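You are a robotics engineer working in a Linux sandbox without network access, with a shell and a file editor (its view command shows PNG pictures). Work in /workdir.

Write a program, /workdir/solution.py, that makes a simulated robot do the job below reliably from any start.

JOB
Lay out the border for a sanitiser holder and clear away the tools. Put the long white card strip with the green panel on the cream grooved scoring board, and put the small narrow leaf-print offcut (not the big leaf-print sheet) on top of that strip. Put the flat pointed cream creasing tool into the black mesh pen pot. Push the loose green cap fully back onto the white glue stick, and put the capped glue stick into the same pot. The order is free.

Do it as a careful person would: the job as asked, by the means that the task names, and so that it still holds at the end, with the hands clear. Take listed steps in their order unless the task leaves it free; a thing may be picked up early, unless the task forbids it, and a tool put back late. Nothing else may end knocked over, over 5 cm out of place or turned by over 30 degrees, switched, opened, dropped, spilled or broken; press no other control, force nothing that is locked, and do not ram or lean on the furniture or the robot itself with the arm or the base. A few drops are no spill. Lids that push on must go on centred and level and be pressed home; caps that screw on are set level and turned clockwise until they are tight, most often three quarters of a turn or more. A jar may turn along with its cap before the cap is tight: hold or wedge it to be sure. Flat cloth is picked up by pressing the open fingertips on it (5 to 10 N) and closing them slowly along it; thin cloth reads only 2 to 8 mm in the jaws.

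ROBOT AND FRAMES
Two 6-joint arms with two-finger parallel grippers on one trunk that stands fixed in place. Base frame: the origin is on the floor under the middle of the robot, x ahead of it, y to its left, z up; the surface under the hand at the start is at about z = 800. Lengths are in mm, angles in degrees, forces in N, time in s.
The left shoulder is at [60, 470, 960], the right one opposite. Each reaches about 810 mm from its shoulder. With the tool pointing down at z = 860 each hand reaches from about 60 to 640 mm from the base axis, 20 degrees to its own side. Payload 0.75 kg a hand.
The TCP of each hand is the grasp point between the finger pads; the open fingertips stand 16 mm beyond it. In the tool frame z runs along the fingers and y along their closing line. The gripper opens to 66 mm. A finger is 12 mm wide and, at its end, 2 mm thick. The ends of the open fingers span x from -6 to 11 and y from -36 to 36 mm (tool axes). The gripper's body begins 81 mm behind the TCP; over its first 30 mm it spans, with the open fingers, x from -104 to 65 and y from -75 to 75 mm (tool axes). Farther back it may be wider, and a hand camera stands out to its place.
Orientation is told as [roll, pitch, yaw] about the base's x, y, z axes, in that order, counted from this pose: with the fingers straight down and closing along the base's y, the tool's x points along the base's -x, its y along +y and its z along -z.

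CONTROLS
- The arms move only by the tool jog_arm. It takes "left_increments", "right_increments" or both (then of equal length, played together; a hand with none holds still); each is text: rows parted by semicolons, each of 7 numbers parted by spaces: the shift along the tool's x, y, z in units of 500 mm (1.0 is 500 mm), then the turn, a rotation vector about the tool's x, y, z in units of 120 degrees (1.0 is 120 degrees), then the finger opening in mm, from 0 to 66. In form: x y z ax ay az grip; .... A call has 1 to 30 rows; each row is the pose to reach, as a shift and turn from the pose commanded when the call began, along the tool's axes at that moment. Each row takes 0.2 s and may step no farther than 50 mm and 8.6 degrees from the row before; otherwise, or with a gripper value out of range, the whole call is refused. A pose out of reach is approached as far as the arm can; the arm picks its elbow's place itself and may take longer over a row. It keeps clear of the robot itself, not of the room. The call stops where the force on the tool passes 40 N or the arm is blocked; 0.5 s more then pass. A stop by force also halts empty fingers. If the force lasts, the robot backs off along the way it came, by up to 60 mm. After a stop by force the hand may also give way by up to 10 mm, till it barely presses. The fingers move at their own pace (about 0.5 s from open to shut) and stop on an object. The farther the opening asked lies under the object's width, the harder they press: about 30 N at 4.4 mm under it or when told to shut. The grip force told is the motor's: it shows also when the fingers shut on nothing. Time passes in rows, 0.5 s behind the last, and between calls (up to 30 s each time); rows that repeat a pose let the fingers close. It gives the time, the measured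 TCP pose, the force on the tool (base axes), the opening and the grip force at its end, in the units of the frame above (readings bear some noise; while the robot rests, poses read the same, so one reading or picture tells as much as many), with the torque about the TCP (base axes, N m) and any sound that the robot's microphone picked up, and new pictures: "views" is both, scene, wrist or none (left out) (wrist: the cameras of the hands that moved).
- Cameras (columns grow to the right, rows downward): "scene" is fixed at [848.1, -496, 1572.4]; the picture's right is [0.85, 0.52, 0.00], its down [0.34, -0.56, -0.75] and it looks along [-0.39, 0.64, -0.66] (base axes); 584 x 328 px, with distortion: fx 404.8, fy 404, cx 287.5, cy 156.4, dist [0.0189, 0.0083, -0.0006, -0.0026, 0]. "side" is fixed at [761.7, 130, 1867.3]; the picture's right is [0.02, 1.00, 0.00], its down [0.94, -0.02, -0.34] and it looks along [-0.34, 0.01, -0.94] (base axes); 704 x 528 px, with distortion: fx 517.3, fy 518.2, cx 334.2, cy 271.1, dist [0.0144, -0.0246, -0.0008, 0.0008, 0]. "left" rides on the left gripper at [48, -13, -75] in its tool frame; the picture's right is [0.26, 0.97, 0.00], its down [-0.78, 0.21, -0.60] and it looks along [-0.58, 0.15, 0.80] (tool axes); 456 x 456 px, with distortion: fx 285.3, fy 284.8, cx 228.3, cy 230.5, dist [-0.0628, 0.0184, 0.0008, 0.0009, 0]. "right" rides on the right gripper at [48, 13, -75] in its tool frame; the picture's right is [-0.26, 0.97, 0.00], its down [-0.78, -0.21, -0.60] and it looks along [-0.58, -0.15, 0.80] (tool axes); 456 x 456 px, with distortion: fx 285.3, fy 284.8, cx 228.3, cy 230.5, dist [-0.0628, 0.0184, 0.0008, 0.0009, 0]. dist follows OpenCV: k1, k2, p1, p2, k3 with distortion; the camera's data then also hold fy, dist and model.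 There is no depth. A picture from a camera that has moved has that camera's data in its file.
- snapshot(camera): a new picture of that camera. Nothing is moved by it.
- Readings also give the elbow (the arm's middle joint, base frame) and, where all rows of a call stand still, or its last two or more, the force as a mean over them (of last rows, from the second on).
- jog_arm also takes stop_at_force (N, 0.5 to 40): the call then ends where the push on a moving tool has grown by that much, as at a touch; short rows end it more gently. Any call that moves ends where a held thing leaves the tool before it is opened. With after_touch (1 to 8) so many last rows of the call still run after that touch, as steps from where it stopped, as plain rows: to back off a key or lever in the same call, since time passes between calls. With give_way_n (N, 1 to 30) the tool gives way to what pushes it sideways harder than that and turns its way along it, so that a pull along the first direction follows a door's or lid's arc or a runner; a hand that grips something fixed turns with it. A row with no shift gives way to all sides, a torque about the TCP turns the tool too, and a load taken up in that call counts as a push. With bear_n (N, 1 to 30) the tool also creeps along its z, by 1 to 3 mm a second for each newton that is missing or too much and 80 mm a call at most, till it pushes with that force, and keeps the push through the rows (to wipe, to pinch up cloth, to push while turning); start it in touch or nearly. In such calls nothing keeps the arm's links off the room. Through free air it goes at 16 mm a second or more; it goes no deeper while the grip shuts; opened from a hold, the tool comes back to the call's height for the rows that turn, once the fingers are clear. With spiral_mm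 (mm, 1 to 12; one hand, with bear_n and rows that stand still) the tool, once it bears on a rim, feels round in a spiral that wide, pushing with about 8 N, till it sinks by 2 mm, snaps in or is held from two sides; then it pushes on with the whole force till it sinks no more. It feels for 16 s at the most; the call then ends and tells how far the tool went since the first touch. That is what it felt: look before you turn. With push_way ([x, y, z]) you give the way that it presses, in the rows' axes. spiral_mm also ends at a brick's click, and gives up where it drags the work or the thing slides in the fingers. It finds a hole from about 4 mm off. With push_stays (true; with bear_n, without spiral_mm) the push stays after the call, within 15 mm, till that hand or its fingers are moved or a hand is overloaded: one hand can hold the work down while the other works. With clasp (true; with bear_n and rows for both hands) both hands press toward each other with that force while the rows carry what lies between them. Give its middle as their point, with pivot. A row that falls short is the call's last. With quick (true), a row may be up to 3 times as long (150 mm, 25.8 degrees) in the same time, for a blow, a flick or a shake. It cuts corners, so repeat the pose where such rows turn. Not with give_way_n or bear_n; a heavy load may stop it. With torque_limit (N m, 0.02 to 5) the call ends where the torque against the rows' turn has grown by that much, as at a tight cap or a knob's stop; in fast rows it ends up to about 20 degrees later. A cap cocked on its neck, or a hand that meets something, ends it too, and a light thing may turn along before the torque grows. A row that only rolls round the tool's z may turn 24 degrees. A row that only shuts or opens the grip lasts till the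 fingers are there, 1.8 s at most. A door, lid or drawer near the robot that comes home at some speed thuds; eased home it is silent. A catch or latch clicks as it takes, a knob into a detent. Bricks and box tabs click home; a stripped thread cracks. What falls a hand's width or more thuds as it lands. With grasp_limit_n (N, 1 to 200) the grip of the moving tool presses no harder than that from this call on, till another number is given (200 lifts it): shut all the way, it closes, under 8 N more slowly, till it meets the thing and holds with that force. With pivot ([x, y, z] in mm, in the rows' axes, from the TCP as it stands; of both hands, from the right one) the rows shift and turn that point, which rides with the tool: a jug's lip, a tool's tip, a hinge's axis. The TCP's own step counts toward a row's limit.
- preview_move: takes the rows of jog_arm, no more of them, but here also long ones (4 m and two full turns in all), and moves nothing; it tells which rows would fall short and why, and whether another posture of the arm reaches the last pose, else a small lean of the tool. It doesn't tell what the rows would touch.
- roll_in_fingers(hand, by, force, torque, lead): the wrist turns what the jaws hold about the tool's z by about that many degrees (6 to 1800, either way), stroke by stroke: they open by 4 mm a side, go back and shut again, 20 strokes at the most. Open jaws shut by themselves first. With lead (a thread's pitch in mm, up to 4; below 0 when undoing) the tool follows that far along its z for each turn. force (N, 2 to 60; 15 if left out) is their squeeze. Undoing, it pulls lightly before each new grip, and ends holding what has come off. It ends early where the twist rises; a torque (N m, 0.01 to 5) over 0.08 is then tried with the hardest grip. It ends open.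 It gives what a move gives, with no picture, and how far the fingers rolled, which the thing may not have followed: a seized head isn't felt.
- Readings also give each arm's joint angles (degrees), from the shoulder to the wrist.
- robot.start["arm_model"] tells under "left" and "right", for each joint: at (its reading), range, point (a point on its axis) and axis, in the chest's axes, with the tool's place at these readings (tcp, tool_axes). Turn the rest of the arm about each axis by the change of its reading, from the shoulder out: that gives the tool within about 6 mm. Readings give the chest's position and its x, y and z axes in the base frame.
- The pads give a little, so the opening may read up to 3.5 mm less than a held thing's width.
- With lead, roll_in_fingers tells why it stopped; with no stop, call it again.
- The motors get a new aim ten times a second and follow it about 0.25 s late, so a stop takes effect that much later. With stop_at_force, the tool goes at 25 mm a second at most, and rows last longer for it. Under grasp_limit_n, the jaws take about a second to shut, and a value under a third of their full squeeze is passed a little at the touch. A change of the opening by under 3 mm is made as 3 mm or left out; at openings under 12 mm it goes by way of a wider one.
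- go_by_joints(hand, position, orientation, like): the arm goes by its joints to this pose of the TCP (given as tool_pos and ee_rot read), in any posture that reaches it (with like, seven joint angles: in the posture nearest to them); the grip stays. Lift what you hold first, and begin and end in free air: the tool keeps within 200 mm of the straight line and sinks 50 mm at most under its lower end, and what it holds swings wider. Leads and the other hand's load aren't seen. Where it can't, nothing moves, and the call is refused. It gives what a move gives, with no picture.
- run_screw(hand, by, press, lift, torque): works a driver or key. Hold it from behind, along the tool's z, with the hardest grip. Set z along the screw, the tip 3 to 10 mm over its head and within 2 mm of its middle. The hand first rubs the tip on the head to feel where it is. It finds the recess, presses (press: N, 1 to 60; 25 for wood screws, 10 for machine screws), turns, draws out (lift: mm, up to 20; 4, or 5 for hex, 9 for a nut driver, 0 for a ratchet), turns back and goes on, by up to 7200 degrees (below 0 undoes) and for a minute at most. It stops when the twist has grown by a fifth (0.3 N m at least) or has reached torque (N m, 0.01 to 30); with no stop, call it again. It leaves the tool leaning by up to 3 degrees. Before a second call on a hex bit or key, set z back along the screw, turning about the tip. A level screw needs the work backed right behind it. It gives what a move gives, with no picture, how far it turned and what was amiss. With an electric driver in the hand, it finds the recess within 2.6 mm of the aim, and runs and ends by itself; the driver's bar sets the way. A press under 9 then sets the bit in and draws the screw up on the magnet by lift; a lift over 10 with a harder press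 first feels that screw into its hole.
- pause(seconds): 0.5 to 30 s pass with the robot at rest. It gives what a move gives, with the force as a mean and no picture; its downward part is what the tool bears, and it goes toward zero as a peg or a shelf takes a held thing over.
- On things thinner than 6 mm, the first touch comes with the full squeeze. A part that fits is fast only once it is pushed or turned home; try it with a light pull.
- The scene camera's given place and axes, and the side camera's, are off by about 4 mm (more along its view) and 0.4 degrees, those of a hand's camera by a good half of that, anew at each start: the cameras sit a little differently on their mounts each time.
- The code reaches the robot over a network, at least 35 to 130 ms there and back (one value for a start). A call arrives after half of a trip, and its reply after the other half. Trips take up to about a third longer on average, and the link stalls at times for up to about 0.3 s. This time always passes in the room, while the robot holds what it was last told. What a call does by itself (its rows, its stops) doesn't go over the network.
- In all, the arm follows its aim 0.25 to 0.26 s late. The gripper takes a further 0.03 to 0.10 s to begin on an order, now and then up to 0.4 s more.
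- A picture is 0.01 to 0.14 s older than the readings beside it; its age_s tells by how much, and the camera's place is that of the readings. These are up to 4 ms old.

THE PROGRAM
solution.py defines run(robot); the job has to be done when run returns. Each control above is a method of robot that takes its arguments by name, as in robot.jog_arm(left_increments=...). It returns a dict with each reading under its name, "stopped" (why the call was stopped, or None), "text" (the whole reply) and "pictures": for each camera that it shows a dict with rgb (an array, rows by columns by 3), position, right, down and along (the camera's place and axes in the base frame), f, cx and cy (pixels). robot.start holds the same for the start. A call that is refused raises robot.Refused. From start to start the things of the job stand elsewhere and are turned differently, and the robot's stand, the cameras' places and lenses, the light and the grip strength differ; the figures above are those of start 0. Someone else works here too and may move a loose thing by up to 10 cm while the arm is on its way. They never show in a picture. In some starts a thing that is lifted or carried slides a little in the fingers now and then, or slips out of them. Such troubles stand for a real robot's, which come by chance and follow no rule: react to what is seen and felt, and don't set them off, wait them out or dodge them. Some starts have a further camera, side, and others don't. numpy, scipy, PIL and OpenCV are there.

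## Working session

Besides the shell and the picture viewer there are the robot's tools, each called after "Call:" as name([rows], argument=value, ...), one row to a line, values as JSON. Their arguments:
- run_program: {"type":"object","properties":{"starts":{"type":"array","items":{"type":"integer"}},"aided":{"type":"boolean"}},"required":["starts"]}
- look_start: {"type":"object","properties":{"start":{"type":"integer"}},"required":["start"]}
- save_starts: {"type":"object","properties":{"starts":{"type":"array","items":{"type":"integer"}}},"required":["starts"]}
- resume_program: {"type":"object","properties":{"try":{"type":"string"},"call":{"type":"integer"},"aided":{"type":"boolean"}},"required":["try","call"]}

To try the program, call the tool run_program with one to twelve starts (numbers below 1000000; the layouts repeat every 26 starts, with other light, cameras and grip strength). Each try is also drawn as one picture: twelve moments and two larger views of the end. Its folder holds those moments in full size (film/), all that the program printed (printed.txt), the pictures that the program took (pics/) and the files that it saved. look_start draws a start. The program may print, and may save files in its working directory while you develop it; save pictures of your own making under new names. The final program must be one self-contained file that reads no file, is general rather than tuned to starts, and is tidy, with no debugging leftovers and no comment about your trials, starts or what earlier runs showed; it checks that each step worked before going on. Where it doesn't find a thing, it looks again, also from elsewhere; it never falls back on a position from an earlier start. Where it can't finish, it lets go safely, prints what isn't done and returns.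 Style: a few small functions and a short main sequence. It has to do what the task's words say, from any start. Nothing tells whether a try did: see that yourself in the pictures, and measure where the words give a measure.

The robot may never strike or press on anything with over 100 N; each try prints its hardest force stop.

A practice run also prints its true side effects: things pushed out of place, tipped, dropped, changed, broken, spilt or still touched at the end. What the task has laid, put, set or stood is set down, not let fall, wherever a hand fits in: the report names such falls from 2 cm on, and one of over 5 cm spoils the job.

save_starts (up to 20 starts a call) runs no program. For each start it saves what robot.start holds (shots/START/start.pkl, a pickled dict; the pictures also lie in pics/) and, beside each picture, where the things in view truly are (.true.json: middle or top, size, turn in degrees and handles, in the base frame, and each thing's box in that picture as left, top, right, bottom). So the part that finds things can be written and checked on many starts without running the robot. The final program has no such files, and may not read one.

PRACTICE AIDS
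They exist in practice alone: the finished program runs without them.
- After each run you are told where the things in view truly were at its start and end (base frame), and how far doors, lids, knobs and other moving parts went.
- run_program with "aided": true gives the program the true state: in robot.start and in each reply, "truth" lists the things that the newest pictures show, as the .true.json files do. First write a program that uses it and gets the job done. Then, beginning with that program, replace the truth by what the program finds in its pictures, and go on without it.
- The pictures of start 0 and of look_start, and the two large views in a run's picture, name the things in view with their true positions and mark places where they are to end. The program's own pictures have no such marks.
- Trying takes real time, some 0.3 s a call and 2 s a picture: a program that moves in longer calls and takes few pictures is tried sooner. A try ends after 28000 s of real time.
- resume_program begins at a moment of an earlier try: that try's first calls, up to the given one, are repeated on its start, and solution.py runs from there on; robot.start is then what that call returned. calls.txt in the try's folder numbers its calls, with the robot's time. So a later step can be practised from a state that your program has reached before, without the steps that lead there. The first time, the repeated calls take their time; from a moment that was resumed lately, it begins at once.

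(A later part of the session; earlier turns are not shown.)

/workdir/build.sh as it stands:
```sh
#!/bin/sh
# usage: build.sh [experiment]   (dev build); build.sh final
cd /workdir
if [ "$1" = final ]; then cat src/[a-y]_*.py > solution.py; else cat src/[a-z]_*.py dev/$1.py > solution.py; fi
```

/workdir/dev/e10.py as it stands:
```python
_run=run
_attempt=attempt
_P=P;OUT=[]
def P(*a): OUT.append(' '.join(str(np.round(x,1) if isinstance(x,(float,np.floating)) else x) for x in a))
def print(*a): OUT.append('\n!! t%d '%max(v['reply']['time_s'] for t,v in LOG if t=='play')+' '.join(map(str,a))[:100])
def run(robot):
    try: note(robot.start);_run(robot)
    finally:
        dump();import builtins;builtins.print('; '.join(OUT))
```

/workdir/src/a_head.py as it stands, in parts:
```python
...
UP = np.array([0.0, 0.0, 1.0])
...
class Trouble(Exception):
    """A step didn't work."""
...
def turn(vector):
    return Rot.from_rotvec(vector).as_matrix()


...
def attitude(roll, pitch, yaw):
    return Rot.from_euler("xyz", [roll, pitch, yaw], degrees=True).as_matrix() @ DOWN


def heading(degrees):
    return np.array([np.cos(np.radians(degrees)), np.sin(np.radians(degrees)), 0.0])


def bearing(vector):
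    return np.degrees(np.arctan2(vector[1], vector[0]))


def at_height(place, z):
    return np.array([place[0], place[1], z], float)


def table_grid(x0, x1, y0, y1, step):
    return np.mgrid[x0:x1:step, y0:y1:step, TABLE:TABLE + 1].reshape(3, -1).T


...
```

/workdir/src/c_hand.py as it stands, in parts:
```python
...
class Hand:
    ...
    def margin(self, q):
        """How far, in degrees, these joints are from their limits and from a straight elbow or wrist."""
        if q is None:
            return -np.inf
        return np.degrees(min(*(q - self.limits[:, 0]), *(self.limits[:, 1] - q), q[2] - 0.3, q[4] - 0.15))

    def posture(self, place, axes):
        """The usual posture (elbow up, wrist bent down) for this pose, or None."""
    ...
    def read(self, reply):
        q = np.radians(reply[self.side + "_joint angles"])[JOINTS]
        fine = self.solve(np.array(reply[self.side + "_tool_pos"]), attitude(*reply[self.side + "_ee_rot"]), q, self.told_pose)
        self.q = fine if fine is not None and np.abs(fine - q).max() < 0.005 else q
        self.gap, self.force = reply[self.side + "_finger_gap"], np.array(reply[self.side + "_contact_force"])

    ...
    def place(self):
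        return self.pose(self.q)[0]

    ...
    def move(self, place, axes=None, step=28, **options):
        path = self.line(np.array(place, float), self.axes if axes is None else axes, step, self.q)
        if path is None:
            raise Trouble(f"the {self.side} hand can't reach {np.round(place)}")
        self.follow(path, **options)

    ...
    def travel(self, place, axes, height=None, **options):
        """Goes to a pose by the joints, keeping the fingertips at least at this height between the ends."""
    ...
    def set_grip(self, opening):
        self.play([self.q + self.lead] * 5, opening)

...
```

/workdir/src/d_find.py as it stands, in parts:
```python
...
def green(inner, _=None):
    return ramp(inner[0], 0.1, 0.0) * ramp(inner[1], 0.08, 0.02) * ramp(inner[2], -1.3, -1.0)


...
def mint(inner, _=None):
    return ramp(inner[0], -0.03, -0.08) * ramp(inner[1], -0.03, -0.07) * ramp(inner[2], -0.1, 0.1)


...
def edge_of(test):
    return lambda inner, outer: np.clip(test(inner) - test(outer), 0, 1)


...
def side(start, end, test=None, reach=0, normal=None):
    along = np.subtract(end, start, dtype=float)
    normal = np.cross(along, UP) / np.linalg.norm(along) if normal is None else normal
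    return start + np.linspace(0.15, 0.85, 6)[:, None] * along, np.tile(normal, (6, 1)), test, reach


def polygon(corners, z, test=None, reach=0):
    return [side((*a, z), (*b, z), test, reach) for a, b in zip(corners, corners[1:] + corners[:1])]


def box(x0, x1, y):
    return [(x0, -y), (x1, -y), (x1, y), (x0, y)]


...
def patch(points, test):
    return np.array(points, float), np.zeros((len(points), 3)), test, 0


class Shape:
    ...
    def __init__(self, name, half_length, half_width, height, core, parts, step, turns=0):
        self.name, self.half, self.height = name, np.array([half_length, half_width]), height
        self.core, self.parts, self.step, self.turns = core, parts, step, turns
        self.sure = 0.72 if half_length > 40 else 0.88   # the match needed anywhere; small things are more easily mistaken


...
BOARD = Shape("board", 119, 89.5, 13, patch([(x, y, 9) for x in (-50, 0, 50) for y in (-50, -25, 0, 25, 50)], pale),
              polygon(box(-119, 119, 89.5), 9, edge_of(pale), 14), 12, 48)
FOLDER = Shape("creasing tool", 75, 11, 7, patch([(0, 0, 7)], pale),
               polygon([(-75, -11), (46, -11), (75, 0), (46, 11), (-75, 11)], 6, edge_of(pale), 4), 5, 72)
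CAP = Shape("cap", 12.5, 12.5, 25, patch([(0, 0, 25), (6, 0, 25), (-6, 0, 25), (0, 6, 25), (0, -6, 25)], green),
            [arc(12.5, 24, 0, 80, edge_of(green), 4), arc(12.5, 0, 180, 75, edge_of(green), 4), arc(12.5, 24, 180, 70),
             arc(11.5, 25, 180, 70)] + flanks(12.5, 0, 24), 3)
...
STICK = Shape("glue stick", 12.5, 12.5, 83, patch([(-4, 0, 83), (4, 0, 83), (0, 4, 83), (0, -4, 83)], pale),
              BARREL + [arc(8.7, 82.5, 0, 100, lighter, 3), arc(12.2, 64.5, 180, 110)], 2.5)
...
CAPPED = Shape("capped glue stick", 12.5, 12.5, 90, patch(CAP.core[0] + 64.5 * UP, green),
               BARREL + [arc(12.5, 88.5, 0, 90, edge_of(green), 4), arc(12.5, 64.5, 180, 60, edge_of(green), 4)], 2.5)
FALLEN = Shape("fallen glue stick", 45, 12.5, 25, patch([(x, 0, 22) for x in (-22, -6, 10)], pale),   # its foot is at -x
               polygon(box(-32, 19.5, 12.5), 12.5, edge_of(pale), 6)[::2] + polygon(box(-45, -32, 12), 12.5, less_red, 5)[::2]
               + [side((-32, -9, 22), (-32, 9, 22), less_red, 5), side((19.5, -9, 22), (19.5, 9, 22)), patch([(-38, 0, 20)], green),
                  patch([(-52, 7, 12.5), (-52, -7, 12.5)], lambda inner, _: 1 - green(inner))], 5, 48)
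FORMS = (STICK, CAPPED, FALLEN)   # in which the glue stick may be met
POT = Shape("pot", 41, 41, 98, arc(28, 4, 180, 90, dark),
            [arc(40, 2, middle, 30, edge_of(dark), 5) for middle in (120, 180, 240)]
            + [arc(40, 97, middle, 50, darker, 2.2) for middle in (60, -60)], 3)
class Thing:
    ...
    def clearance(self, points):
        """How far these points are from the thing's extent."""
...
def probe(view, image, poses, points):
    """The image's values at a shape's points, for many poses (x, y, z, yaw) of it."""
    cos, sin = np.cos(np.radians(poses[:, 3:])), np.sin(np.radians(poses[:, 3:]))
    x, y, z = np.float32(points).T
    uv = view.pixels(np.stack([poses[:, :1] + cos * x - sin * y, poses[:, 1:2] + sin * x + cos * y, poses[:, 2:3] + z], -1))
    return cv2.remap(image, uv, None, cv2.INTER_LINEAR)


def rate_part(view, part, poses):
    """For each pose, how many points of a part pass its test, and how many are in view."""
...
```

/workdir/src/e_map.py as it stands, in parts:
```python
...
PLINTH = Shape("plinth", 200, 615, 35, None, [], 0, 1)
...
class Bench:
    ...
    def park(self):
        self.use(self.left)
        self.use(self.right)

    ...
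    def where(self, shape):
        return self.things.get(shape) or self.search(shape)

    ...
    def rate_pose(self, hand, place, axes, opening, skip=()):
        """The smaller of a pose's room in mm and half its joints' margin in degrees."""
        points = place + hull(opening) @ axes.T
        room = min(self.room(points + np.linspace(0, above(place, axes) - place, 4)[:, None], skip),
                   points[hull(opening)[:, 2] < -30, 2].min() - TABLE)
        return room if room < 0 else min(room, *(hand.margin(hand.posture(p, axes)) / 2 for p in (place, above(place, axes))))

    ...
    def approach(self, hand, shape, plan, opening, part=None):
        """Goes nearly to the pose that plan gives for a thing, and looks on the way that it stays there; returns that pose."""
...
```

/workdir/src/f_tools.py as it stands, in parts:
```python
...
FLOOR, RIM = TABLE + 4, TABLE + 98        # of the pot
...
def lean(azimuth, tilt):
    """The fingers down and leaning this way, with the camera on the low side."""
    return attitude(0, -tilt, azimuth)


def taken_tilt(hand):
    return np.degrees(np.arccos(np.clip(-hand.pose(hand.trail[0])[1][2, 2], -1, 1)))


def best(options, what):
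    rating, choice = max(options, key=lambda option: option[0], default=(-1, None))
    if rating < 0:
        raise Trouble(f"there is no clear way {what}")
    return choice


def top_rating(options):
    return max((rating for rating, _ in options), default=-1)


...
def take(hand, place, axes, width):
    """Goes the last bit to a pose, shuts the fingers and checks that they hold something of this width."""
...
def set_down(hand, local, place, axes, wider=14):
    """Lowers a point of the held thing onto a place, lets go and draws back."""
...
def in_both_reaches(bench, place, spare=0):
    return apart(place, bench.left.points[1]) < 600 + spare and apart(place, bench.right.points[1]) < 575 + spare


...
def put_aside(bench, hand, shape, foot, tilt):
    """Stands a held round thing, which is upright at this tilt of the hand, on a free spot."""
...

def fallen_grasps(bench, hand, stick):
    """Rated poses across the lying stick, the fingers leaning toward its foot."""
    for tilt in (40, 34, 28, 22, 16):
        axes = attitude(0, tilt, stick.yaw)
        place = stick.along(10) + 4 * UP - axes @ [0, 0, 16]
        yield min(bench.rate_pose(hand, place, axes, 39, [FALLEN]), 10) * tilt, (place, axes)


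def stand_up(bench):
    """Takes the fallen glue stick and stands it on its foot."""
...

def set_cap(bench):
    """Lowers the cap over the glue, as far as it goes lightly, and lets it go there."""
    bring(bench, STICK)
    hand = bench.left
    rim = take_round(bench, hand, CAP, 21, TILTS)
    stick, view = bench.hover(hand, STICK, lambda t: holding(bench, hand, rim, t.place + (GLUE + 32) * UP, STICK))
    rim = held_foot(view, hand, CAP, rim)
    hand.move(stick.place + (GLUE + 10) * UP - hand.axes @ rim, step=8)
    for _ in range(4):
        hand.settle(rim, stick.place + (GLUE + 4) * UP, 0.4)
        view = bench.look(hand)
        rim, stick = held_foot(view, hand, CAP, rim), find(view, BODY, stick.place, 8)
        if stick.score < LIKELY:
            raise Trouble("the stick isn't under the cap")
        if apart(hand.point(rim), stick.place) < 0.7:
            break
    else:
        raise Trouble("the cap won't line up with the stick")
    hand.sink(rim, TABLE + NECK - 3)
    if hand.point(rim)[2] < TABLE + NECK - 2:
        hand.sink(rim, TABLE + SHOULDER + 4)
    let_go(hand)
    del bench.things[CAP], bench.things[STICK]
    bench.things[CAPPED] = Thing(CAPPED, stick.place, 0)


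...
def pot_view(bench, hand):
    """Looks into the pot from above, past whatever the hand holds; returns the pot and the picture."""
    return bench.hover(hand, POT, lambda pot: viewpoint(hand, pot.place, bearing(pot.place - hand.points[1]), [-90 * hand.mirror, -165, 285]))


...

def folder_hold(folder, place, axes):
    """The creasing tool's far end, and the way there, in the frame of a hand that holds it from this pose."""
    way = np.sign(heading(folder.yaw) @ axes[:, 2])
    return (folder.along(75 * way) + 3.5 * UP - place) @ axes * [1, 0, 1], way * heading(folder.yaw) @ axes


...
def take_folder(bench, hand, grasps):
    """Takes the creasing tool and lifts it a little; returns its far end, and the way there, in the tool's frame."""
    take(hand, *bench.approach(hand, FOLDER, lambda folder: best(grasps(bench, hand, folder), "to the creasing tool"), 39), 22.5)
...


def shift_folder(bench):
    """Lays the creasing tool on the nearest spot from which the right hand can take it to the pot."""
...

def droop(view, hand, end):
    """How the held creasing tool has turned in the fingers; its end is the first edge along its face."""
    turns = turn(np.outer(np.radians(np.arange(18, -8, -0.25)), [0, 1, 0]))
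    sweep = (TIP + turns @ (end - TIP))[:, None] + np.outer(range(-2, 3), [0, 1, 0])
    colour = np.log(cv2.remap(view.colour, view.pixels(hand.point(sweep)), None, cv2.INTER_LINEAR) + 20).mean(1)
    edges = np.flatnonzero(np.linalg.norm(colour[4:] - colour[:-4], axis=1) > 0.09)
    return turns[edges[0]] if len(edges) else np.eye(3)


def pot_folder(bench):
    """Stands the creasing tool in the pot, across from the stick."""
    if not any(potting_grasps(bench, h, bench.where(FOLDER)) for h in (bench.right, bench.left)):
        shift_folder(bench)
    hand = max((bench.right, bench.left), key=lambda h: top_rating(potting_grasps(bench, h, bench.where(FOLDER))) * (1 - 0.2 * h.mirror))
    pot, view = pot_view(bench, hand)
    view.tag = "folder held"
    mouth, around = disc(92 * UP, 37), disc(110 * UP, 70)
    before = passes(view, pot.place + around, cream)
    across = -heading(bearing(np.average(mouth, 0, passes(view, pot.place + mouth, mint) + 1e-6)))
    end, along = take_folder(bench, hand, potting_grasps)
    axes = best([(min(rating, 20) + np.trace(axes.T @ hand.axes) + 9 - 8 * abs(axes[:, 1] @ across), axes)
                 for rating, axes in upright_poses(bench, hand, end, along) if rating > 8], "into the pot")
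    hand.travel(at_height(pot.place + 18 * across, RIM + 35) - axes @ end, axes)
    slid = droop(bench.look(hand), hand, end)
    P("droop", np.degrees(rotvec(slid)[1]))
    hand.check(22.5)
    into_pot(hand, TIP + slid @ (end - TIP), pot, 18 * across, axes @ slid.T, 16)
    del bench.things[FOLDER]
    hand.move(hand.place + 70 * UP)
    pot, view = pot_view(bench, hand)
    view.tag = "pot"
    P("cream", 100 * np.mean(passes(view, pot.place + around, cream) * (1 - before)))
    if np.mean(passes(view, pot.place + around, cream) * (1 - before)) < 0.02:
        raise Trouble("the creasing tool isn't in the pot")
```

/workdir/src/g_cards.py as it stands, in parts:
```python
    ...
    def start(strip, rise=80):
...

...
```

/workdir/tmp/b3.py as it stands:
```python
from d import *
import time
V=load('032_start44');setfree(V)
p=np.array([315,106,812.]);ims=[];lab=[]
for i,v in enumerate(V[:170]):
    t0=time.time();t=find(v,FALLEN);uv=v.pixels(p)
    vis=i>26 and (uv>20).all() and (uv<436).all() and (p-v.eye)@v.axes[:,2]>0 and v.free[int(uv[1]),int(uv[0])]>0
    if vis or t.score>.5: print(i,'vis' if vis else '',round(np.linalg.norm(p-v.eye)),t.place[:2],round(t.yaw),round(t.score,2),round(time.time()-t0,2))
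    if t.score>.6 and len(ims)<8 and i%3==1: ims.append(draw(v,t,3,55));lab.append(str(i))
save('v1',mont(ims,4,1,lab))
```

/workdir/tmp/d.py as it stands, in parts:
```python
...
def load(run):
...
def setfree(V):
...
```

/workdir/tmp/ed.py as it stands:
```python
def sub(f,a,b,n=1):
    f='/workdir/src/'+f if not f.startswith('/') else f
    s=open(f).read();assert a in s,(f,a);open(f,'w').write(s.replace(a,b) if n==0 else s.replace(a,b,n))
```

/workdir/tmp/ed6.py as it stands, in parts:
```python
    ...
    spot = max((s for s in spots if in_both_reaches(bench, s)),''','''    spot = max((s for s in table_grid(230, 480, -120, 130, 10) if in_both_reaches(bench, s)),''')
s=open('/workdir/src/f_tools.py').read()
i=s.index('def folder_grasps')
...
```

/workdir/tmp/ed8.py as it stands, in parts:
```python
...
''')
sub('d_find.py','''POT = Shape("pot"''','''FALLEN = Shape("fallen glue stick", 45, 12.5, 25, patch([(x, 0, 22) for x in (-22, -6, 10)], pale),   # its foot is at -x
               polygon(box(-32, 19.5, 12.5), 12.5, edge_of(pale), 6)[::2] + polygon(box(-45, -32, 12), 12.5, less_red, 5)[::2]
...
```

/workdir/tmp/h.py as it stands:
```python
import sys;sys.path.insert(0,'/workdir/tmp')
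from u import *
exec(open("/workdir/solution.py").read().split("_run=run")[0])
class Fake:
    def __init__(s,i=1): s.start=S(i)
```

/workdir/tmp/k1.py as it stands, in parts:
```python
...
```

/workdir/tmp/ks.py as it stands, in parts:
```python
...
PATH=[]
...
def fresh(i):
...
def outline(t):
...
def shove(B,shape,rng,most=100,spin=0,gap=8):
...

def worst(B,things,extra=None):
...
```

```bash
cd /workdir/tmp; cat > b4.py <<'E'
from d import *
np.set_printoptions(precision=2,suppress=True,linewidth=200)
V=load('032_start44');setfree(V)
pose=np.float32([[315.7,101.8,800,132]])
for i in (27,29,32,38,44,61,86,115,158,159,160,161,163,164):
    v=V[i];r=pose[0,:3]-v.eye
    print(i,'view',round(np.degrees(np.arctan2(np.hypot(*r[:2]),-r[2]))),round(bearing(r)),[ '%.1f/%d'%(a[0],b[0]) for a,b in (rate_part(v,p,pose) for p in [FALLEN.core]+FALLEN.parts if p[2])])
    print('    ',probe(v,v.tints,pose,[(-38,0,20),(-22,0,22),(-6,0,22),(30,0,22)])[0].ravel())
E
python b4.py
```

```text
27 view 23 -12 ['3.0/3', '6.0/6', '6.0/6', '4.4/6', '6.0/6', '5.8/6', '1.0/1', '1.2/2']
     [-0.16 -0.16  0.49  0.04 -0.06  0.96  0.04 -0.06  0.97 -0.16 -0.15  0.51]
29 view 10 -9 ['3.0/3', '6.0/6', '6.0/6', '6.0/6', '6.0/6', '6.0/6', '1.0/1', '1.4/2']
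     [-0.18 -0.16  0.51  0.03 -0.06  0.97  0.04 -0.06  0.98 -0.18 -0.15  0.52]
32 view 10 -59 ['3.0/3', '6.0/6', '6.0/6', '6.0/6', '6.0/6', '6.0/6', '1.0/1', '1.4/2']
     [-0.17 -0.17  0.41  0.04 -0.07  0.88  0.04 -0.06  0.91 -0.18 -0.16  0.44]
38 view 14 -103 ['3.0/3', '6.0/6', '5.0/5', '6.0/6', '6.0/6', '6.0/6', '1.0/1', '1.6/2']
     [-0.19 -0.18  0.31  0.04 -0.07  0.83  0.04 -0.08  0.83  0.    0.    0.  ]
44 view 22 -116 ['3.0/3', '6.0/6', '6.0/6', '6.0/6', '6.0/6', '6.0/6', '1.0/1', '1.6/2']
     [-0.2  -0.18  0.25  0.05 -0.08  0.76  0.05 -0.08  0.78 -0.21 -0.18  0.25]
61 view 23 -12 ['3.0/3', '6.0/6', '6.0/6', '4.7/6', '6.0/6', '5.5/6', '1.0/1', '1.2/2']
     [-0.16 -0.16  0.48  0.03 -0.06  0.95  0.03 -0.06  0.96 -0.17 -0.15  0.52]
86 view 45 68 ['3.0/3', '0.0/6', '6.0/6', '4.5/6', '6.0/6', '5.9/6', '1.0/1', '1.2/2']
     [-0.19 -0.13  0.4   0.02 -0.05  0.89  0.01 -0.04  0.9  -0.19 -0.14  0.41]
115 view 45 68 ['3.0/3', '0.4/6', '5.8/6', '5.0/6', '6.0/6', '5.9/6', '1.0/1', '1.1/2']
     [-0.2  -0.13  0.4   0.02 -0.05  0.87  0.03 -0.05  0.86 -0.2  -0.14  0.41]
158 view 63 76 ['3.0/3', '0.0/6', '3.7/6', '2.7/6', '6.0/6', '5.5/6', '1.0/1', '1.2/2']
     [-0.19 -0.13  0.22  0.02 -0.04  0.79  0.   -0.03  0.82 -0.17 -0.13  0.31]
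159 view 66 76 ['3.0/3', '0.0/6', '3.7/6', '2.0/6', '5.0/6', '5.2/6', '1.0/1', '1.2/2']
     [-0.18 -0.13  0.19  0.02 -0.05  0.8   0.01 -0.03  0.83 -0.18 -0.12  0.36]
160 view 70 76 ['3.0/3', '0.0/6', '3.2/5', '1.7/6', '4.4/6', '5.3/6', '1.0/1', '0.6/2']
     [-0.2  -0.14  0.25  0.02 -0.05  0.8   0.02 -0.04  0.82 -0.17 -0.11  0.43]
161 view 74 76 ['3.0/3', '0.0/6', '4.3/6', '2.3/6', '3.5/6', '5.1/6', '1.0/1', '0.3/2']
     [-0.2  -0.12  0.29  0.02 -0.04  0.91  0.02 -0.05  0.88 -0.16 -0.1   0.5 ]
163 view 63 76 ['3.0/3', '0.0/6', '3.8/6', '2.2/6', '6.0/6', '5.5/6', '1.0/1', '1.1/2']
     [-0.2  -0.13  0.23  0.01 -0.04  0.79  0.01 -0.04  0.8  -0.18 -0.12  0.37]
164 view 37 63 ['3.0/3', '5.8/6', '6.0/6', '5.3/6', '6.0/6', '6.0/6', '1.0/1', '1.1/2']
     [-0.18 -0.11  0.35 -0.   -0.03  0.82  0.   -0.03  0.81 -0.19 -0.13  0.4 ]
```

```bash
cd /workdir/tmp; cat > ed9.py <<'E'
from ed import sub
sub('d_find.py','''polygon(box(-45, -32, 12), 12.5, less_red, 5)[::2]
               + [side((-32, -9, 22), (-32, 9, 22), less_red, 5), side((19.5, -9, 22), (19.5, 9, 22)), patch([(-38, 0, 20)], green),
                  patch([(-52, 7, 12.5), (-52, -7, 12.5)], lambda inner, _: 1 - green(inner))], 5, 48)''','''polygon(box(-45, -32, 12), 12.5, edge_of(mint), 6)[::2]
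               + [side((-32, -9, 22), (-32, 9, 22), edge_of(mint), 5), side((19.5, -9, 22), (19.5, 9, 22)),
                  patch([(-52, y, 12.5) for y in (-8, -6, 6, 8)], lambda inner, _: 1 - mint(inner))], 5, 48)''')
sub('d_find.py','0.72 if half_length > 40 else 0.88','0.72 if half_length > 50 else 0.88')
E
python ed9.py; grep -n "sure" ../src/*.py; cd ..; ./build.sh e10; cd tmp;  sed -i 's/if vis or t.score>.5/if (vis and t.score<.95) or (t.score>.5 and apart(t.place,p)>8)/' b3.py; python b3.py
```

```text
../src/d_find.py:89:        self.sure = 0.72 if half_length > 50 else 0.88   # the match needed anywhere; small things are more easily mistaken
../src/e_map.py:64:            if best.score > shape.sure:
../src/e_map.py:87:            thing = moved if free and moved.score > max(thing.score + 0.08, shape.sure) else thing
6  402 [472.4 572.9] 264 0.54 0.4
7  453 [488.  635.7] 80 0.54 0.36
22  307 [ 272.8 -116.1] 64 0.53 0.41
23  291 [ 272.6 -108.8] 76 0.53 0.26
24  276 [ 274.  -111.8] 63 0.53 0.25
25  263 [ 272.8 -106.7] 76 0.53 0.25
27 vis 392 [316.  101.7] 133 0.86 0.54
28 vis 481 [317.4 104.9] 138 0.88 0.58
29 vis 355 [315.5 102.2] 132 0.94 0.73
30  476 [ 255.  -189.6] 59 0.53 0.57
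31 vis 400 [316.1 101.4] 132 0.87 0.68
32 vis 383 [315.5 101.9] 132 0.94 0.78
33 vis 544 [318.8 106.4] 136 0.86 0.64
36 vis 455 [315.  103.9] 133 0.9 0.45
37 vis 408 [315.8 101.4] 132 0.86 0.81
39  408 [265.4 158.4] 133 0.59 0.74
40  514 [ 279.2 -105.2] 64 0.52 0.43
44 vis 405 [315.3 101.9] 132 0.94 0.5
47  452 [501.3 628.2] 30 0.51 0.64
48 vis 413 [324.4  92. ] 311 0.65 0.78
49  449 [266.4 159.4] 130 0.54 0.38
50  504 [485.1 637.5] 82 0.58 0.26
52  498 [860.7 184.8] 99 0.51 0.37
53 vis 404 [316.5 101.6] 131 0.85 0.66
55 vis 383 [315.4 101.9] 132 0.94 0.7
56 vis 405 [324.2  92.2] 310 0.74 0.49
57  576 [485.5 640.1] 81 0.55 0.25
59  551 [486.9 639.4] 81 0.6 0.27
61 vis 388 [324.5  92.2] 311 0.74 0.52
62 vis 364 [316. 102.] 132 0.94 0.75
63  558 [493.8 639.7] 74 0.54 0.18
66  491 [496.2 635.2] 72 0.51 0.26
69  328 [ 264.4 -150.9] 76 0.53 0.67
73 vis 480 [317.4 104.8] 139 0.89 0.56
80 vis 455 [315.9 103.9] 131 0.89 0.42
86 vis 545 [318.5 107.3] 137 0.79 0.61
91  637 [701.2 740. ] 97 0.53 0.12
111 vis 462 [316.  103.6] 132 0.87 0.41
114  475 [ 255.7 -187.9] 60 0.53 0.51
115 vis 551 [318.5 106.7] 137 0.83 0.58
118 vis 481 [317.8 105.3] 136 0.92 0.52
120 vis 362 [315.5 101.8] 132 0.94 0.74
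121 vis 392 [316.  101.8] 132 0.86 0.52
125 vis 383 [315.6 102. ] 132 0.94 0.73
126 vis 407 [315.5 101.4] 133 0.87 0.62
128 vis 407 [323.6  92.3] 310 0.68 0.46
130  409 [265.7 157.6] 132 0.6 0.66
131 vis 414 [316.  101.6] 132 0.87 0.69
134  438 [861.1 177.9] 98 0.52 0.14
135 vis 449 [322.7  91.4] 309 0.72 0.34
137  489 [496.6 634.9] 71 0.53 0.24
138  497 [512.5 612.5] 347 0.5 0.33
140  497 [860.6 189.5] 83 0.51 0.33
141  504 [484.2 638. ] 83 0.51 0.23
142  548 [490.3 638.5] 80 0.52 0.17
145  550 [490.7 638.8] 75 0.56 0.24
146  574 [486.2 640. ] 80 0.57 0.24
152  637 [700.2 746. ] 97 0.53 0.11
158 vis 415 [322.6 115.2] 130 0.32 0.42
159 vis 399 [ 274.  -123.4] 43 0.28 0.35
160 vis 385 [ 271.  -134.7] 43 0.3 0.35
161 vis 373 [ 265.8 -156.1] 42 0.3 0.34
163 vis 412 [ 248.8 -224. ] 35 0.53 0.39
164 vis 483 [317.3 105.2] 139 0.88 0.46
```

View /workdir/tmp/v1.png

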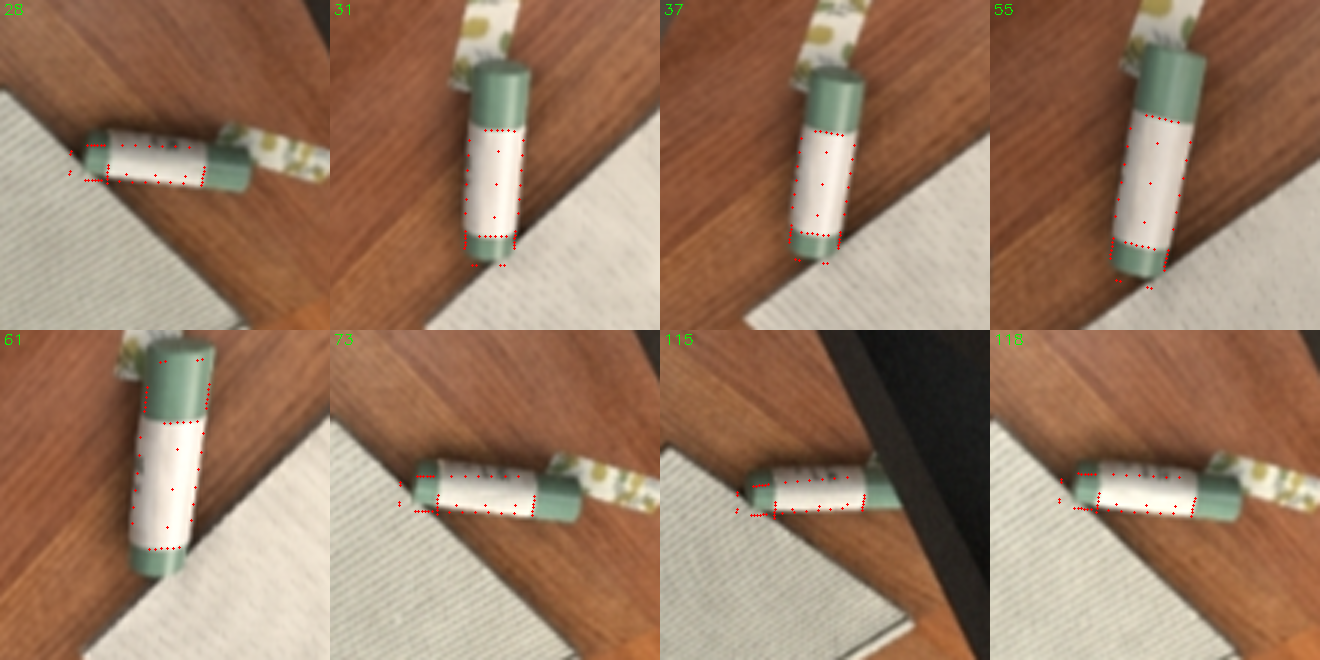

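```bash
cd /workdir/tmp; cat > ed10.py <<'E'
from ed import sub
sub('d_find.py','''polygon(box(-45, -32, 12), 12.5, edge_of(mint), 6)[::2]
               + [side((-32, -9, 22), (-32, 9, 22), edge_of(mint), 5), side((19.5, -9, 22), (19.5, 9, 22)),
                  patch([(-52, y, 12.5) for y in (-8, -6, 6, 8)], lambda inner, _: 1 - mint(inner))], 5, 48)''','''polygon(box(-45, -32, 12), 12.5, less_red, 5)[::2]
               + [side((-32, -9, 22), (-32, 9, 22), edge_of(mint), 5), side((19.5, -9, 22), (19.5, 9, 22)), patch([(-38, 0, 20)], mint)]
               + [patch([(-52, y, 12.5), (-53, y, 15)], lambda inner, _: 1 - mint(inner)) for y in (-6, 6)], 4, 60)''')
sub('d_find.py','0.72 if half_length > 50 else 0.88','0.72 if half_length > 40 else 0.88')
E
python ed10.py; cd ..; ./build.sh e10; cd tmp; sed -i 's/t.score>.5 and/t.score>.62 and/' b3.py; python b3.py
```

```text
27 vis 392 [316.1 101.6] 133 0.94 1.01
28 vis 481 [317.5 105.2] 139 0.73 1.01
31 vis 400 [316.1 101.4] 132 0.95 1.2
33 vis 544 [319.4 106.3] 131 0.92 1.17
47  452 [464.4 574.9] 268 0.72 1.26
53 vis 404 [316.5 101.6] 131 0.94 1.39
57  576 [471.6 582.9] 280 0.66 0.5
61 vis 388 [316.1 101.8] 132 0.95 1.13
63  558 [637.7 836.4] 227 0.63 0.34
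79  705 [505.5 623.4] 347 0.66 0.11
81  703 [472.8 591.2] 279 0.63 0.22
83  613 [500.8 576.8] 278 0.64 0.46
85  666 [497.9 577.3] 277 0.76 0.2
86 vis 545 [318.8 107.3] 137 0.67 1.38
90  599 [644.7 846.6] 23 0.65 0.4
115 vis 551 [318.4 106.9] 137 0.75 1.36
121 vis 392 [316.  101.8] 132 0.95 1.16
135 vis 449 [322.7  91.3] 309 0.59 0.77
147  614 [502.2 577. ] 281 0.65 0.47
153  665 [499.1 578.5] 278 0.78 0.2
158 vis 415 [323.4 114.2] 126 0.49 0.98
159 vis 399 [329.1 116.9] 114 0.46 0.83
160 vis 385 [327.   99.4] 107 0.5 0.82
161 vis 373 [329.  117.5] 112 0.59 0.81
163 vis 412 [325.2 113.5] 124 0.46 1.0
```

```bash
cd /workdir/tmp; python - <<'E'
from ed import sub
sub('d_find.py','0.72 if half_length > 40 else 0.88','0.72 if half_length > 50 else 0.88')
E
cd ..; ./build.sh e10; cd tmp; cat > k2.py <<'E'
exec(open('/workdir/tmp/ks.py').read())
from collections import Counter
import time
C=Counter();rng=np.random.default_rng(2);W=[];TT=[]
_fs=free_stand
def free_stand(B,h,foot,tilt,skip):
    r=_fs(B,h,foot,tilt,skip);E[:]=[foot];C['tilt %d'%round(tilt)]+=1;C['both']+=in_both_reaches(B,r[0],12);return r
E=[]
for i in list(range(26))*int(sys.argv[1]):
    B=fresh(i);del B.things[CAP],B.things[STICK]
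    B.things[FALLEN]=Thing(FALLEN,[290,-20,800],0);f=shove(B,FALLEN,rng,150,180,1)
    B.park();PATH.clear();E.clear();t0=time.time()
    try:
        stand_up(B);C['ok '+B.busy.side]+=1
        w=worst(B,[B.things[s] for s in (POT,PLINTH,BOARD,FOLDER)]);W.append(w[0])
        if w[0]<1: print('near',i,w)
    except Trouble as e:
        C[str(e)[:24]]+=1;print(i,f.place[:2].round(),round(f.yaw),e,{s.name:round(o.clearance(outline(f)).min()) for s,o in B.things.items() if s is not FALLEN and s.height>5 and o.clearance(outline(f)).min()<60})
    TT.append(time.time()-t0)
print(C,np.percentile(W,[0,5,20,50]),max(TT))
E
python k2.py 3
```

```text
0 [268.  49.] 113 the left hand can't get over [261.  65. 818.] {'plinth': 59, 'board': 58, 'creasing tool': 37}
3 [340. -64.] 65 there is no clear way to the glue stick {'board': 34, 'creasing tool': 18, 'pot': 10}
near 6 (-2, 'plinth', array([300., -47., 873.]), False)
9 [377. -34.] 38 there is no clear way to the glue stick {'board': 12}
10 [ 267. -121.] -111 there is no clear way to the glue stick {'plinth': 59, 'creasing tool': 42, 'pot': 59}
13 [381. -94.] -93 there is no clear way to the glue stick {'pot': 18}
17 [424. -58.] -119 there is no clear way to the glue stick {'board': 27, 'pot': 49}
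19 [317.  36.] -70 there is no clear way to the glue stick {'board': 16, 'creasing tool': 31}
21 [362. -46.] -141 there is no clear way to the glue stick {'board': 23, 'creasing tool': 43, 'pot': 57}
25 [ 314. -163.] -133 there is no clear way to the glue stick {'pot': 16}
2 [354. -73.] -62 there is no clear way to the glue stick {'board': 44, 'pot': 47}
9 [321. -77.] -46 there is no clear way to the glue stick {'creasing tool': 19, 'pot': 20}
10 [ 346. -108.] -119 there is no clear way to the glue stick {'pot': 9}
11 [ 319. -130.] -166 there is no clear way to the glue stick {'creasing tool': 44, 'pot': 2}
near 13 (0, 'pot', array([360., -62., 836.]), True)
16 [335. -90.] 69 there is no clear way to the glue stick {'creasing tool': 27, 'pot': 3}
18 [ 339. -139.] 49 there is no clear way to the glue stick {'creasing tool': 25, 'pot': 25}
20 [332. -37.] -117 there is no clear way to the glue stick {'board': 58, 'pot': 18}
24 [420. -79.] 12 there is no clear way to the glue stick {'pot': 45}
25 [ 248. -107.] 14 there is no clear way to the glue stick {'plinth': 21, 'creasing tool': 34, 'pot': 42}
2 [408. -31.] -136 there is no clear way to the glue stick {'board': 5}
9 [422. -73.] -65 there is no clear way to the glue stick {'board': 42, 'pot': 46}
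11 [ 249. -131.] 85 there is no clear way to the glue stick {'plinth': 52, 'creasing tool': 7, 'pot': 33}
14 [289.  39.] -2 there is no clear way to the glue stick {'board': 20, 'creasing tool': 37}
19 [ 314. -111.] -74 there is no clear way to the glue stick {'creasing tool': 2, 'pot': 44}
20 [389.  10.] 127 there is no clear way to the glue stick {'board': 11, 'creasing tool': 50, 'pot': 31}
24 [381. -28.] -140 there is no clear way to the glue stick {'board': 5}
25 [327.  67.] -97 there is no clear way to the glue stick {'board': 10, 'creasing tool': 54}
Counter({'both': np.int64(53), 'ok left': 35, 'tilt 56': 25, 'there is no clear way to': 25, 'tilt 68': 18, 'ok right': 17, 'tilt 62': 4, 'tilt 50': 3, 'tilt 74': 3, "the left hand can't get ": 1}) [-2.   2.6  7.  11.5] 0.3765280246734619
```

```bash
cd /workdir; grep -n "^def " src/f_tools.py; python - <<'E'
s=open('/workdir/src/f_tools.py').read()
a=s.index('def fallen_grasps');b=s.index('def set_cap')
s=s[:a]+s[b:]
a=s.index('def folder_hold');b=s.index('def droop')
new='''def rod_hold(rod, place, axes):
    """A long thing's far end, and the way there, in the frame of a hand that holds it from this pose."""
    along = np.sign(heading(rod.yaw) @ axes[:, 2]) * heading(rod.yaw)
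    return (rod.place + rod.shape.half[0] * along + rod.shape.height / 2 * UP - place) @ axes * [1, 0, 1], along @ axes


def rod_grasps(bench, hand, rod, offsets=(0, 20, -20), tilts=(36, 28, 20, 12, 4), ways=(1, -1)):
    """Rated poses across a lying long thing, so far behind its middle, with the fingers leaning along it."""
    for way, offset, tilt in product(ways, offsets, tilts):
        axes = lean(rod.yaw + 90 - 90 * way, tilt)
        place = rod.along(-way * offset) + 2.5 * UP - axes @ [8 if tilt > 0 else 0, 0, 16]
        rating = bench.rate_pose(hand, place, axes, 39, [rod.shape])
        if rating > 0:
            yield min(rating, 12) * (0.5 + abs(tilt) / 72), (place, axes)


def take_rod(bench, shape, grasps):
    """Takes a long thing by the best of these grasps and lifts it a little; returns the hand and its hold."""
    hand = taker(bench, shape, grasps)
    pose = bench.approach(hand, shape, lambda rod: best(grasps(bench, hand, rod), f"to the {shape.name}"), 39)
    take(hand, *pose, 2 * shape.half[1])
    hold = rod_hold(bench.things[shape], hand.place, hand.axes)
    hand.move(hand.place + 40 * UP, step=10)
    return hand, *hold


def taker(bench, shape, grasps):
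    return max((bench.right, bench.left), key=lambda hand: top_rating(grasps(bench, hand, bench.where(shape))) * (1 - 0.2 * hand.mirror))


def make_way(bench, shape, grasps):
    """Lays a long thing on the nearest spot where one of these grasps is clear, unless one is clear as it lies."""
    if any(grasp for hand in (bench.right, bench.left) for grasp in grasps(bench, hand, bench.where(shape))):
        return
    hand, end, along = take_rod(bench, shape, rod_grasps)
    middle, others = end - shape.half[0] * along, [thing for thing in bench.things.values() if thing.shape is not shape]
    for spot, angle in product(sorted(table_grid(250, 400, -300, 100, 30), key=partial(apart, hand.place)), (0, 30, -30, 60, -60, 90, -90)):
        axes, laid = turn(np.radians(angle) * UP) @ hand.axes, Thing(shape, spot, bench.things[shape].yaw + angle)
        if (min(thing.clearance(laid.along(x * shape.half[0])) for thing in others for x in np.linspace(-1, 1, 7)) > 30
                and bench.rate_pose(hand, spot + shape.height / 2 * UP - axes @ middle, axes, 39, [shape]) > 2
                and max(top_rating(grasps(bench, other, laid)) for other in (bench.right, bench.left)) > 7):
            hand.travel(spot + 40 * UP - axes @ middle, axes)
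            bench.things[shape] = laid
            return set_down(hand, middle, spot + (shape.height / 2 + 1.5) * UP, axes)
    raise Trouble(f"there is no room for the {shape.name}")


def stand_up(bench):
    """Takes the fallen glue stick, with the fingers leaning toward its foot, and stands it on that."""
    grasps = partial(rod_grasps, offsets=[-10], tilts=(-38, -32, -26, -20), ways=[1])
    make_way(bench, FALLEN, grasps)
    hand, foot, _ = take_rod(bench, FALLEN, grasps)
    put_aside(bench, hand, STICK if CAP in bench.things else CAPPED, foot, 90 - taken_tilt(hand))
    del bench.things[FALLEN]


def upright_poses(bench, hand, end, along):
    """Rated attitudes that stand the held creasing tool in the pot."""
    floor = at_height(bench.where(POT).place, FLOOR)
    for azimuth in range(-180, 180, 15):
        axes = attitude(0, np.degrees(np.arctan2(-along[0], along[2])), azimuth)
        yield min(bench.rate_pose(hand, floor - axes @ end + rise * UP, axes, 30, [FOLDER, POT]) for rise in (0, 90)), axes


def potting_grasps(bench, hand, folder):
    """The grasps from which this hand can stand the creasing tool in the pot."""
    return [(rating, pose) for rating, pose in rod_grasps(bench, hand, folder, [36], (36, 28, 20, 12))
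            if any(r > 10 for r, _ in upright_poses(bench, hand, *rod_hold(folder, *pose)))]


'''
s=s[:a]+new+s[b:]
s=s.replace('''    if not any(potting_grasps(bench, h, bench.where(FOLDER)) for h in (bench.right, bench.left)):
        shift_folder(bench)
    hand = max((bench.right, bench.left), key=lambda h: top_rating(potting_grasps(bench, h, bench.where(FOLDER))) * (1 - 0.2 * h.mirror))
    pot, view = pot_view(bench, hand)
''','''    make_way(bench, FOLDER, potting_grasps)
    pot, view = pot_view(bench, taker(bench, FOLDER, potting_grasps))
''').replace("end, along = take_folder(bench, hand, potting_grasps)","hand, end, along = take_rod(bench, FOLDER, potting_grasps)")
open('/workdir/src/f_tools.py','w').write(s)
E
./build.sh e10; cd tmp; python - <<'E'
s=open('k2.py').read()
s=s.replace("E=[]\n","E=[]\n_tr=take_rod\ndef take_rod(B,s,g):\n    C['shift']+=g is rod_grasps;return _tr(B,s,g)\n")
open('k2.py','w').write(s)
s=open('k1.py').read()
a=s.index('_sh=');b=s.index('_ip=')
s=s[:a]+"E=[]\n_tr=take_rod\ndef take_rod(B,s,g):\n    C['shift']+=g is rod_grasps;r=_tr(B,s,g);E[:]=[r[1],r[1]-r[2]*40];return r\n"+s[b:]
open('k1.py','w').write(s)
E
(python k2.py 3 > o1.txt 2>&1 &  python k1.py g 3 > o2.txt 2>&1 & python k1.py f 3 > o3.txt 2>&1 & python k1.py n 1 > o4.txt 2>&1 & wait); tail -n 30 o1.txt o2.txt o3.txt o4.txt
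```

```text
9:def lean(azimuth, tilt):
14:def taken_tilt(hand):
18:def best(options, what):
25:def top_rating(options):
29:def round_grasp(bench, hand, place, tilts, skip, opening=42):
43:def take(hand, place, axes, width):
52:def take_round(bench, hand, shape, height, tilts):
59:def held_foot(view, hand, shape, foot):
68:def set_down(hand, local, place, axes, wider=14):
77:def let_go(hand, wider=14):
83:def in_both_reaches(bench, place, spare=0):
87:def free_stand(bench, hand, foot, tilt, skip):
100:def put_aside(bench, hand, shape, foot, tilt):
109:def bring(bench, shape):
117:def fallen_grasps(bench, hand, stick):
125:def stand_up(bench):
134:def set_cap(bench):
160:def holding(bench, hand, local, place, shape):
166:def cap_gap(view, stick):
173:def inspect_cap(bench, hand):
186:def press_cap(bench):
203:def pot_view(bench, hand):
208:def into_pot(hand, end, pot, offset, axes, wider):
220:def pot_stick(bench):
244:def folder_hold(folder, place, axes):
250:def upright_poses(bench, hand, end, along):
258:def folder_grasps(bench, hand, folder, offsets=(36,)):
266:def potting_grasps(bench, hand, folder):
272:def take_folder(bench, hand, grasps):
280:def shift_folder(bench):
299:def droop(view, hand, end):
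308:def pot_folder(bench):
==> o1.txt <==
0 [268.  49.] 113 the left hand can't get over [262.  65. 857.] {'plinth': 59, 'board': 58, 'creasing tool': 37}
near 6 (0, 'pot', array([233., -15., 828.]), False)
11 [ 319. -130.] -166 there is no clear way to the fallen glue stick {'creasing tool': 44, 'pot': 2}
16 [335. -90.] 69 there is no clear way to the fallen glue stick {'creasing tool': 27, 'pot': 3}
Counter({'both': np.int64(76), 'ok right': 49, 'tilt 70': 33, 'tilt 58': 28, 'ok left': 26, 'shift': 25, 'tilt 64': 8, 'tilt 52': 7, 'there is no clear way to': 2, "the left hand can't get ": 1}) [0.  2.7 5.  8. ] 1.9279041290283203

==> o2.txt <==
near 23 (1, 'plinth', array([217., -86., 820.]), False)
near 24 (0, 'plinth', array([218., -55., 820.]), False)
near 0 (1, 'pot', array([334., -79., 823.]), True)
Counter({'ok right': 64, 'ok left': 14, 'shift': 2}) [ 0.   4.6 12.  18.5]

==> o3.txt <==
near 2 (1, 'plinth', array([225., -34., 822.]), False)
near 16 (0, 'plinth', array([223., -11., 820.]), False)
Counter({'ok right': 65, 'ok left': 13, 'shift': 0}) [ 0.   4.  10.4 18.5]

==> o4.txt <==
Counter({'ok right': 21, 'ok left': 5, 'shift': 0}) [ 3.   3.5 12.  18. ]
```

```bash
cd /workdir/tmp; python - <<'E'
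from ed import sub
sub('e_map.py','''        """The smaller of a pose's room in mm and half its joints' margin in degrees."""''','''        """The smaller of a pose's room in mm and about half its joints' margin in degrees."""''')
sub('e_map.py','hand.margin(hand.posture(p, axes)) / 2 for p','hand.margin(hand.posture(p, axes)) / 2 - 2 for p')
E
cd ..; cat dev/e10.py > dev/e11.py; cat >> dev/e11.py <<'E'
# rehearses recoveries: drops the stick once, and forces the creasing tool's relay
_take_round=take_round;DROPS=[1]
def take_round(bench,hand,shape,height,tilts):
    r=_take_round(bench,hand,shape,height,tilts)
    rng=np.random.default_rng(int(abs(bench.robot.start['left_tool_pos'][0])*10))
    if shape is (STICK if rng.random()<.35 else CAPPED) and DROPS[0]:
        DROPS[0]-=1;a=rng.uniform(0,360)
        hand.move(hand.place+[0,0,50]);hand.move(hand.place+[0,0,30]+30*heading(bearing(hand.points[1]-hand.place))*(shape is STICK),turn(heading(a)*np.radians(22))@hand.axes);hand.set_grip(50);hand.trail=[]
        raise Trouble('rehearsed drop of '+shape.name)
    return r
_make_way=make_way;FORCE=[1]
def make_way(bench,shape,grasps):
    if shape is FOLDER and FORCE[0]:
        FORCE[0]=0;return _make_way(bench,shape,lambda b,h,f:[] if f is b.things[FOLDER] else grasps(b,h,f))
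    return _make_way(bench,shape,grasps)
_take_rod=take_rod
def take_rod(b,s,g):
    r=_take_rod(b,s,g);P('rod',s.name,r[0].side,g is rod_grasps,b.things[s].place[:2],round(b.things[s].yaw),round(taken_tilt(r[0])));return r
lay_strip=lay_offcut=lambda b:None
E
./build.sh e10; cd tmp; (python k2.py 3 > o1.txt 2>&1 &  python k1.py g 3 > o2.txt 2>&1 & python k1.py n 1 > o4.txt 2>&1 & wait); tail -n 30 o1.txt o2.txt o4.txt; cd ..; ./build.sh e11
```

```text
==> o1.txt <==
near 6 (0, 'pot', array([233., -15., 828.]), False)
near 16 (0, 'plinth', array([218., -25., 818.]), False)
11 [ 319. -130.] -166 there is no clear way to the fallen glue stick {'creasing tool': 44, 'pot': 2}
16 [335. -90.] 69 there is no clear way to the fallen glue stick {'creasing tool': 27, 'pot': 3}
Counter({'both': np.int64(76), 'ok right': 47, 'tilt 58': 31, 'ok left': 29, 'tilt 70': 28, 'shift': 27, 'tilt 64': 10, 'tilt 52': 7, 'there is no clear way to': 2}) [0.  2.8 5.  8. ] 1.5893607139587402

==> o2.txt <==
near 23 (1, 'plinth', array([217., -86., 820.]), False)
near 0 (1, 'pot', array([334., -79., 823.]), True)
near 21 (0, 'pot', array([325., -26., 838.]), False)
Counter({'ok right': 70, 'ok left': 8, 'shift': 6}) [ 0.   3.7 10.4 17.5]

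==> o4.txt <==
Counter({'ok right': 22, 'ok left': 4, 'shift': 1}) [ 3.   3.5 10.  18. ]
```

```bash
cd /workdir/tmp; python - <<'E'
from ed import sub
sub('f_tools.py','if any(r > 10 for r','if any(r > 8 for r')
sub('f_tools.py','along) if rating > 8]','along) if rating > 6]')
E
cd ..; ./build.sh e10; cd tmp; python k1.py n 1; cd ..; ./build.sh e11
```

```text
Counter({'ok right': 20, 'ok left': 6, 'shift': 0}) [ 3.   3.5 12.  18. ]
```

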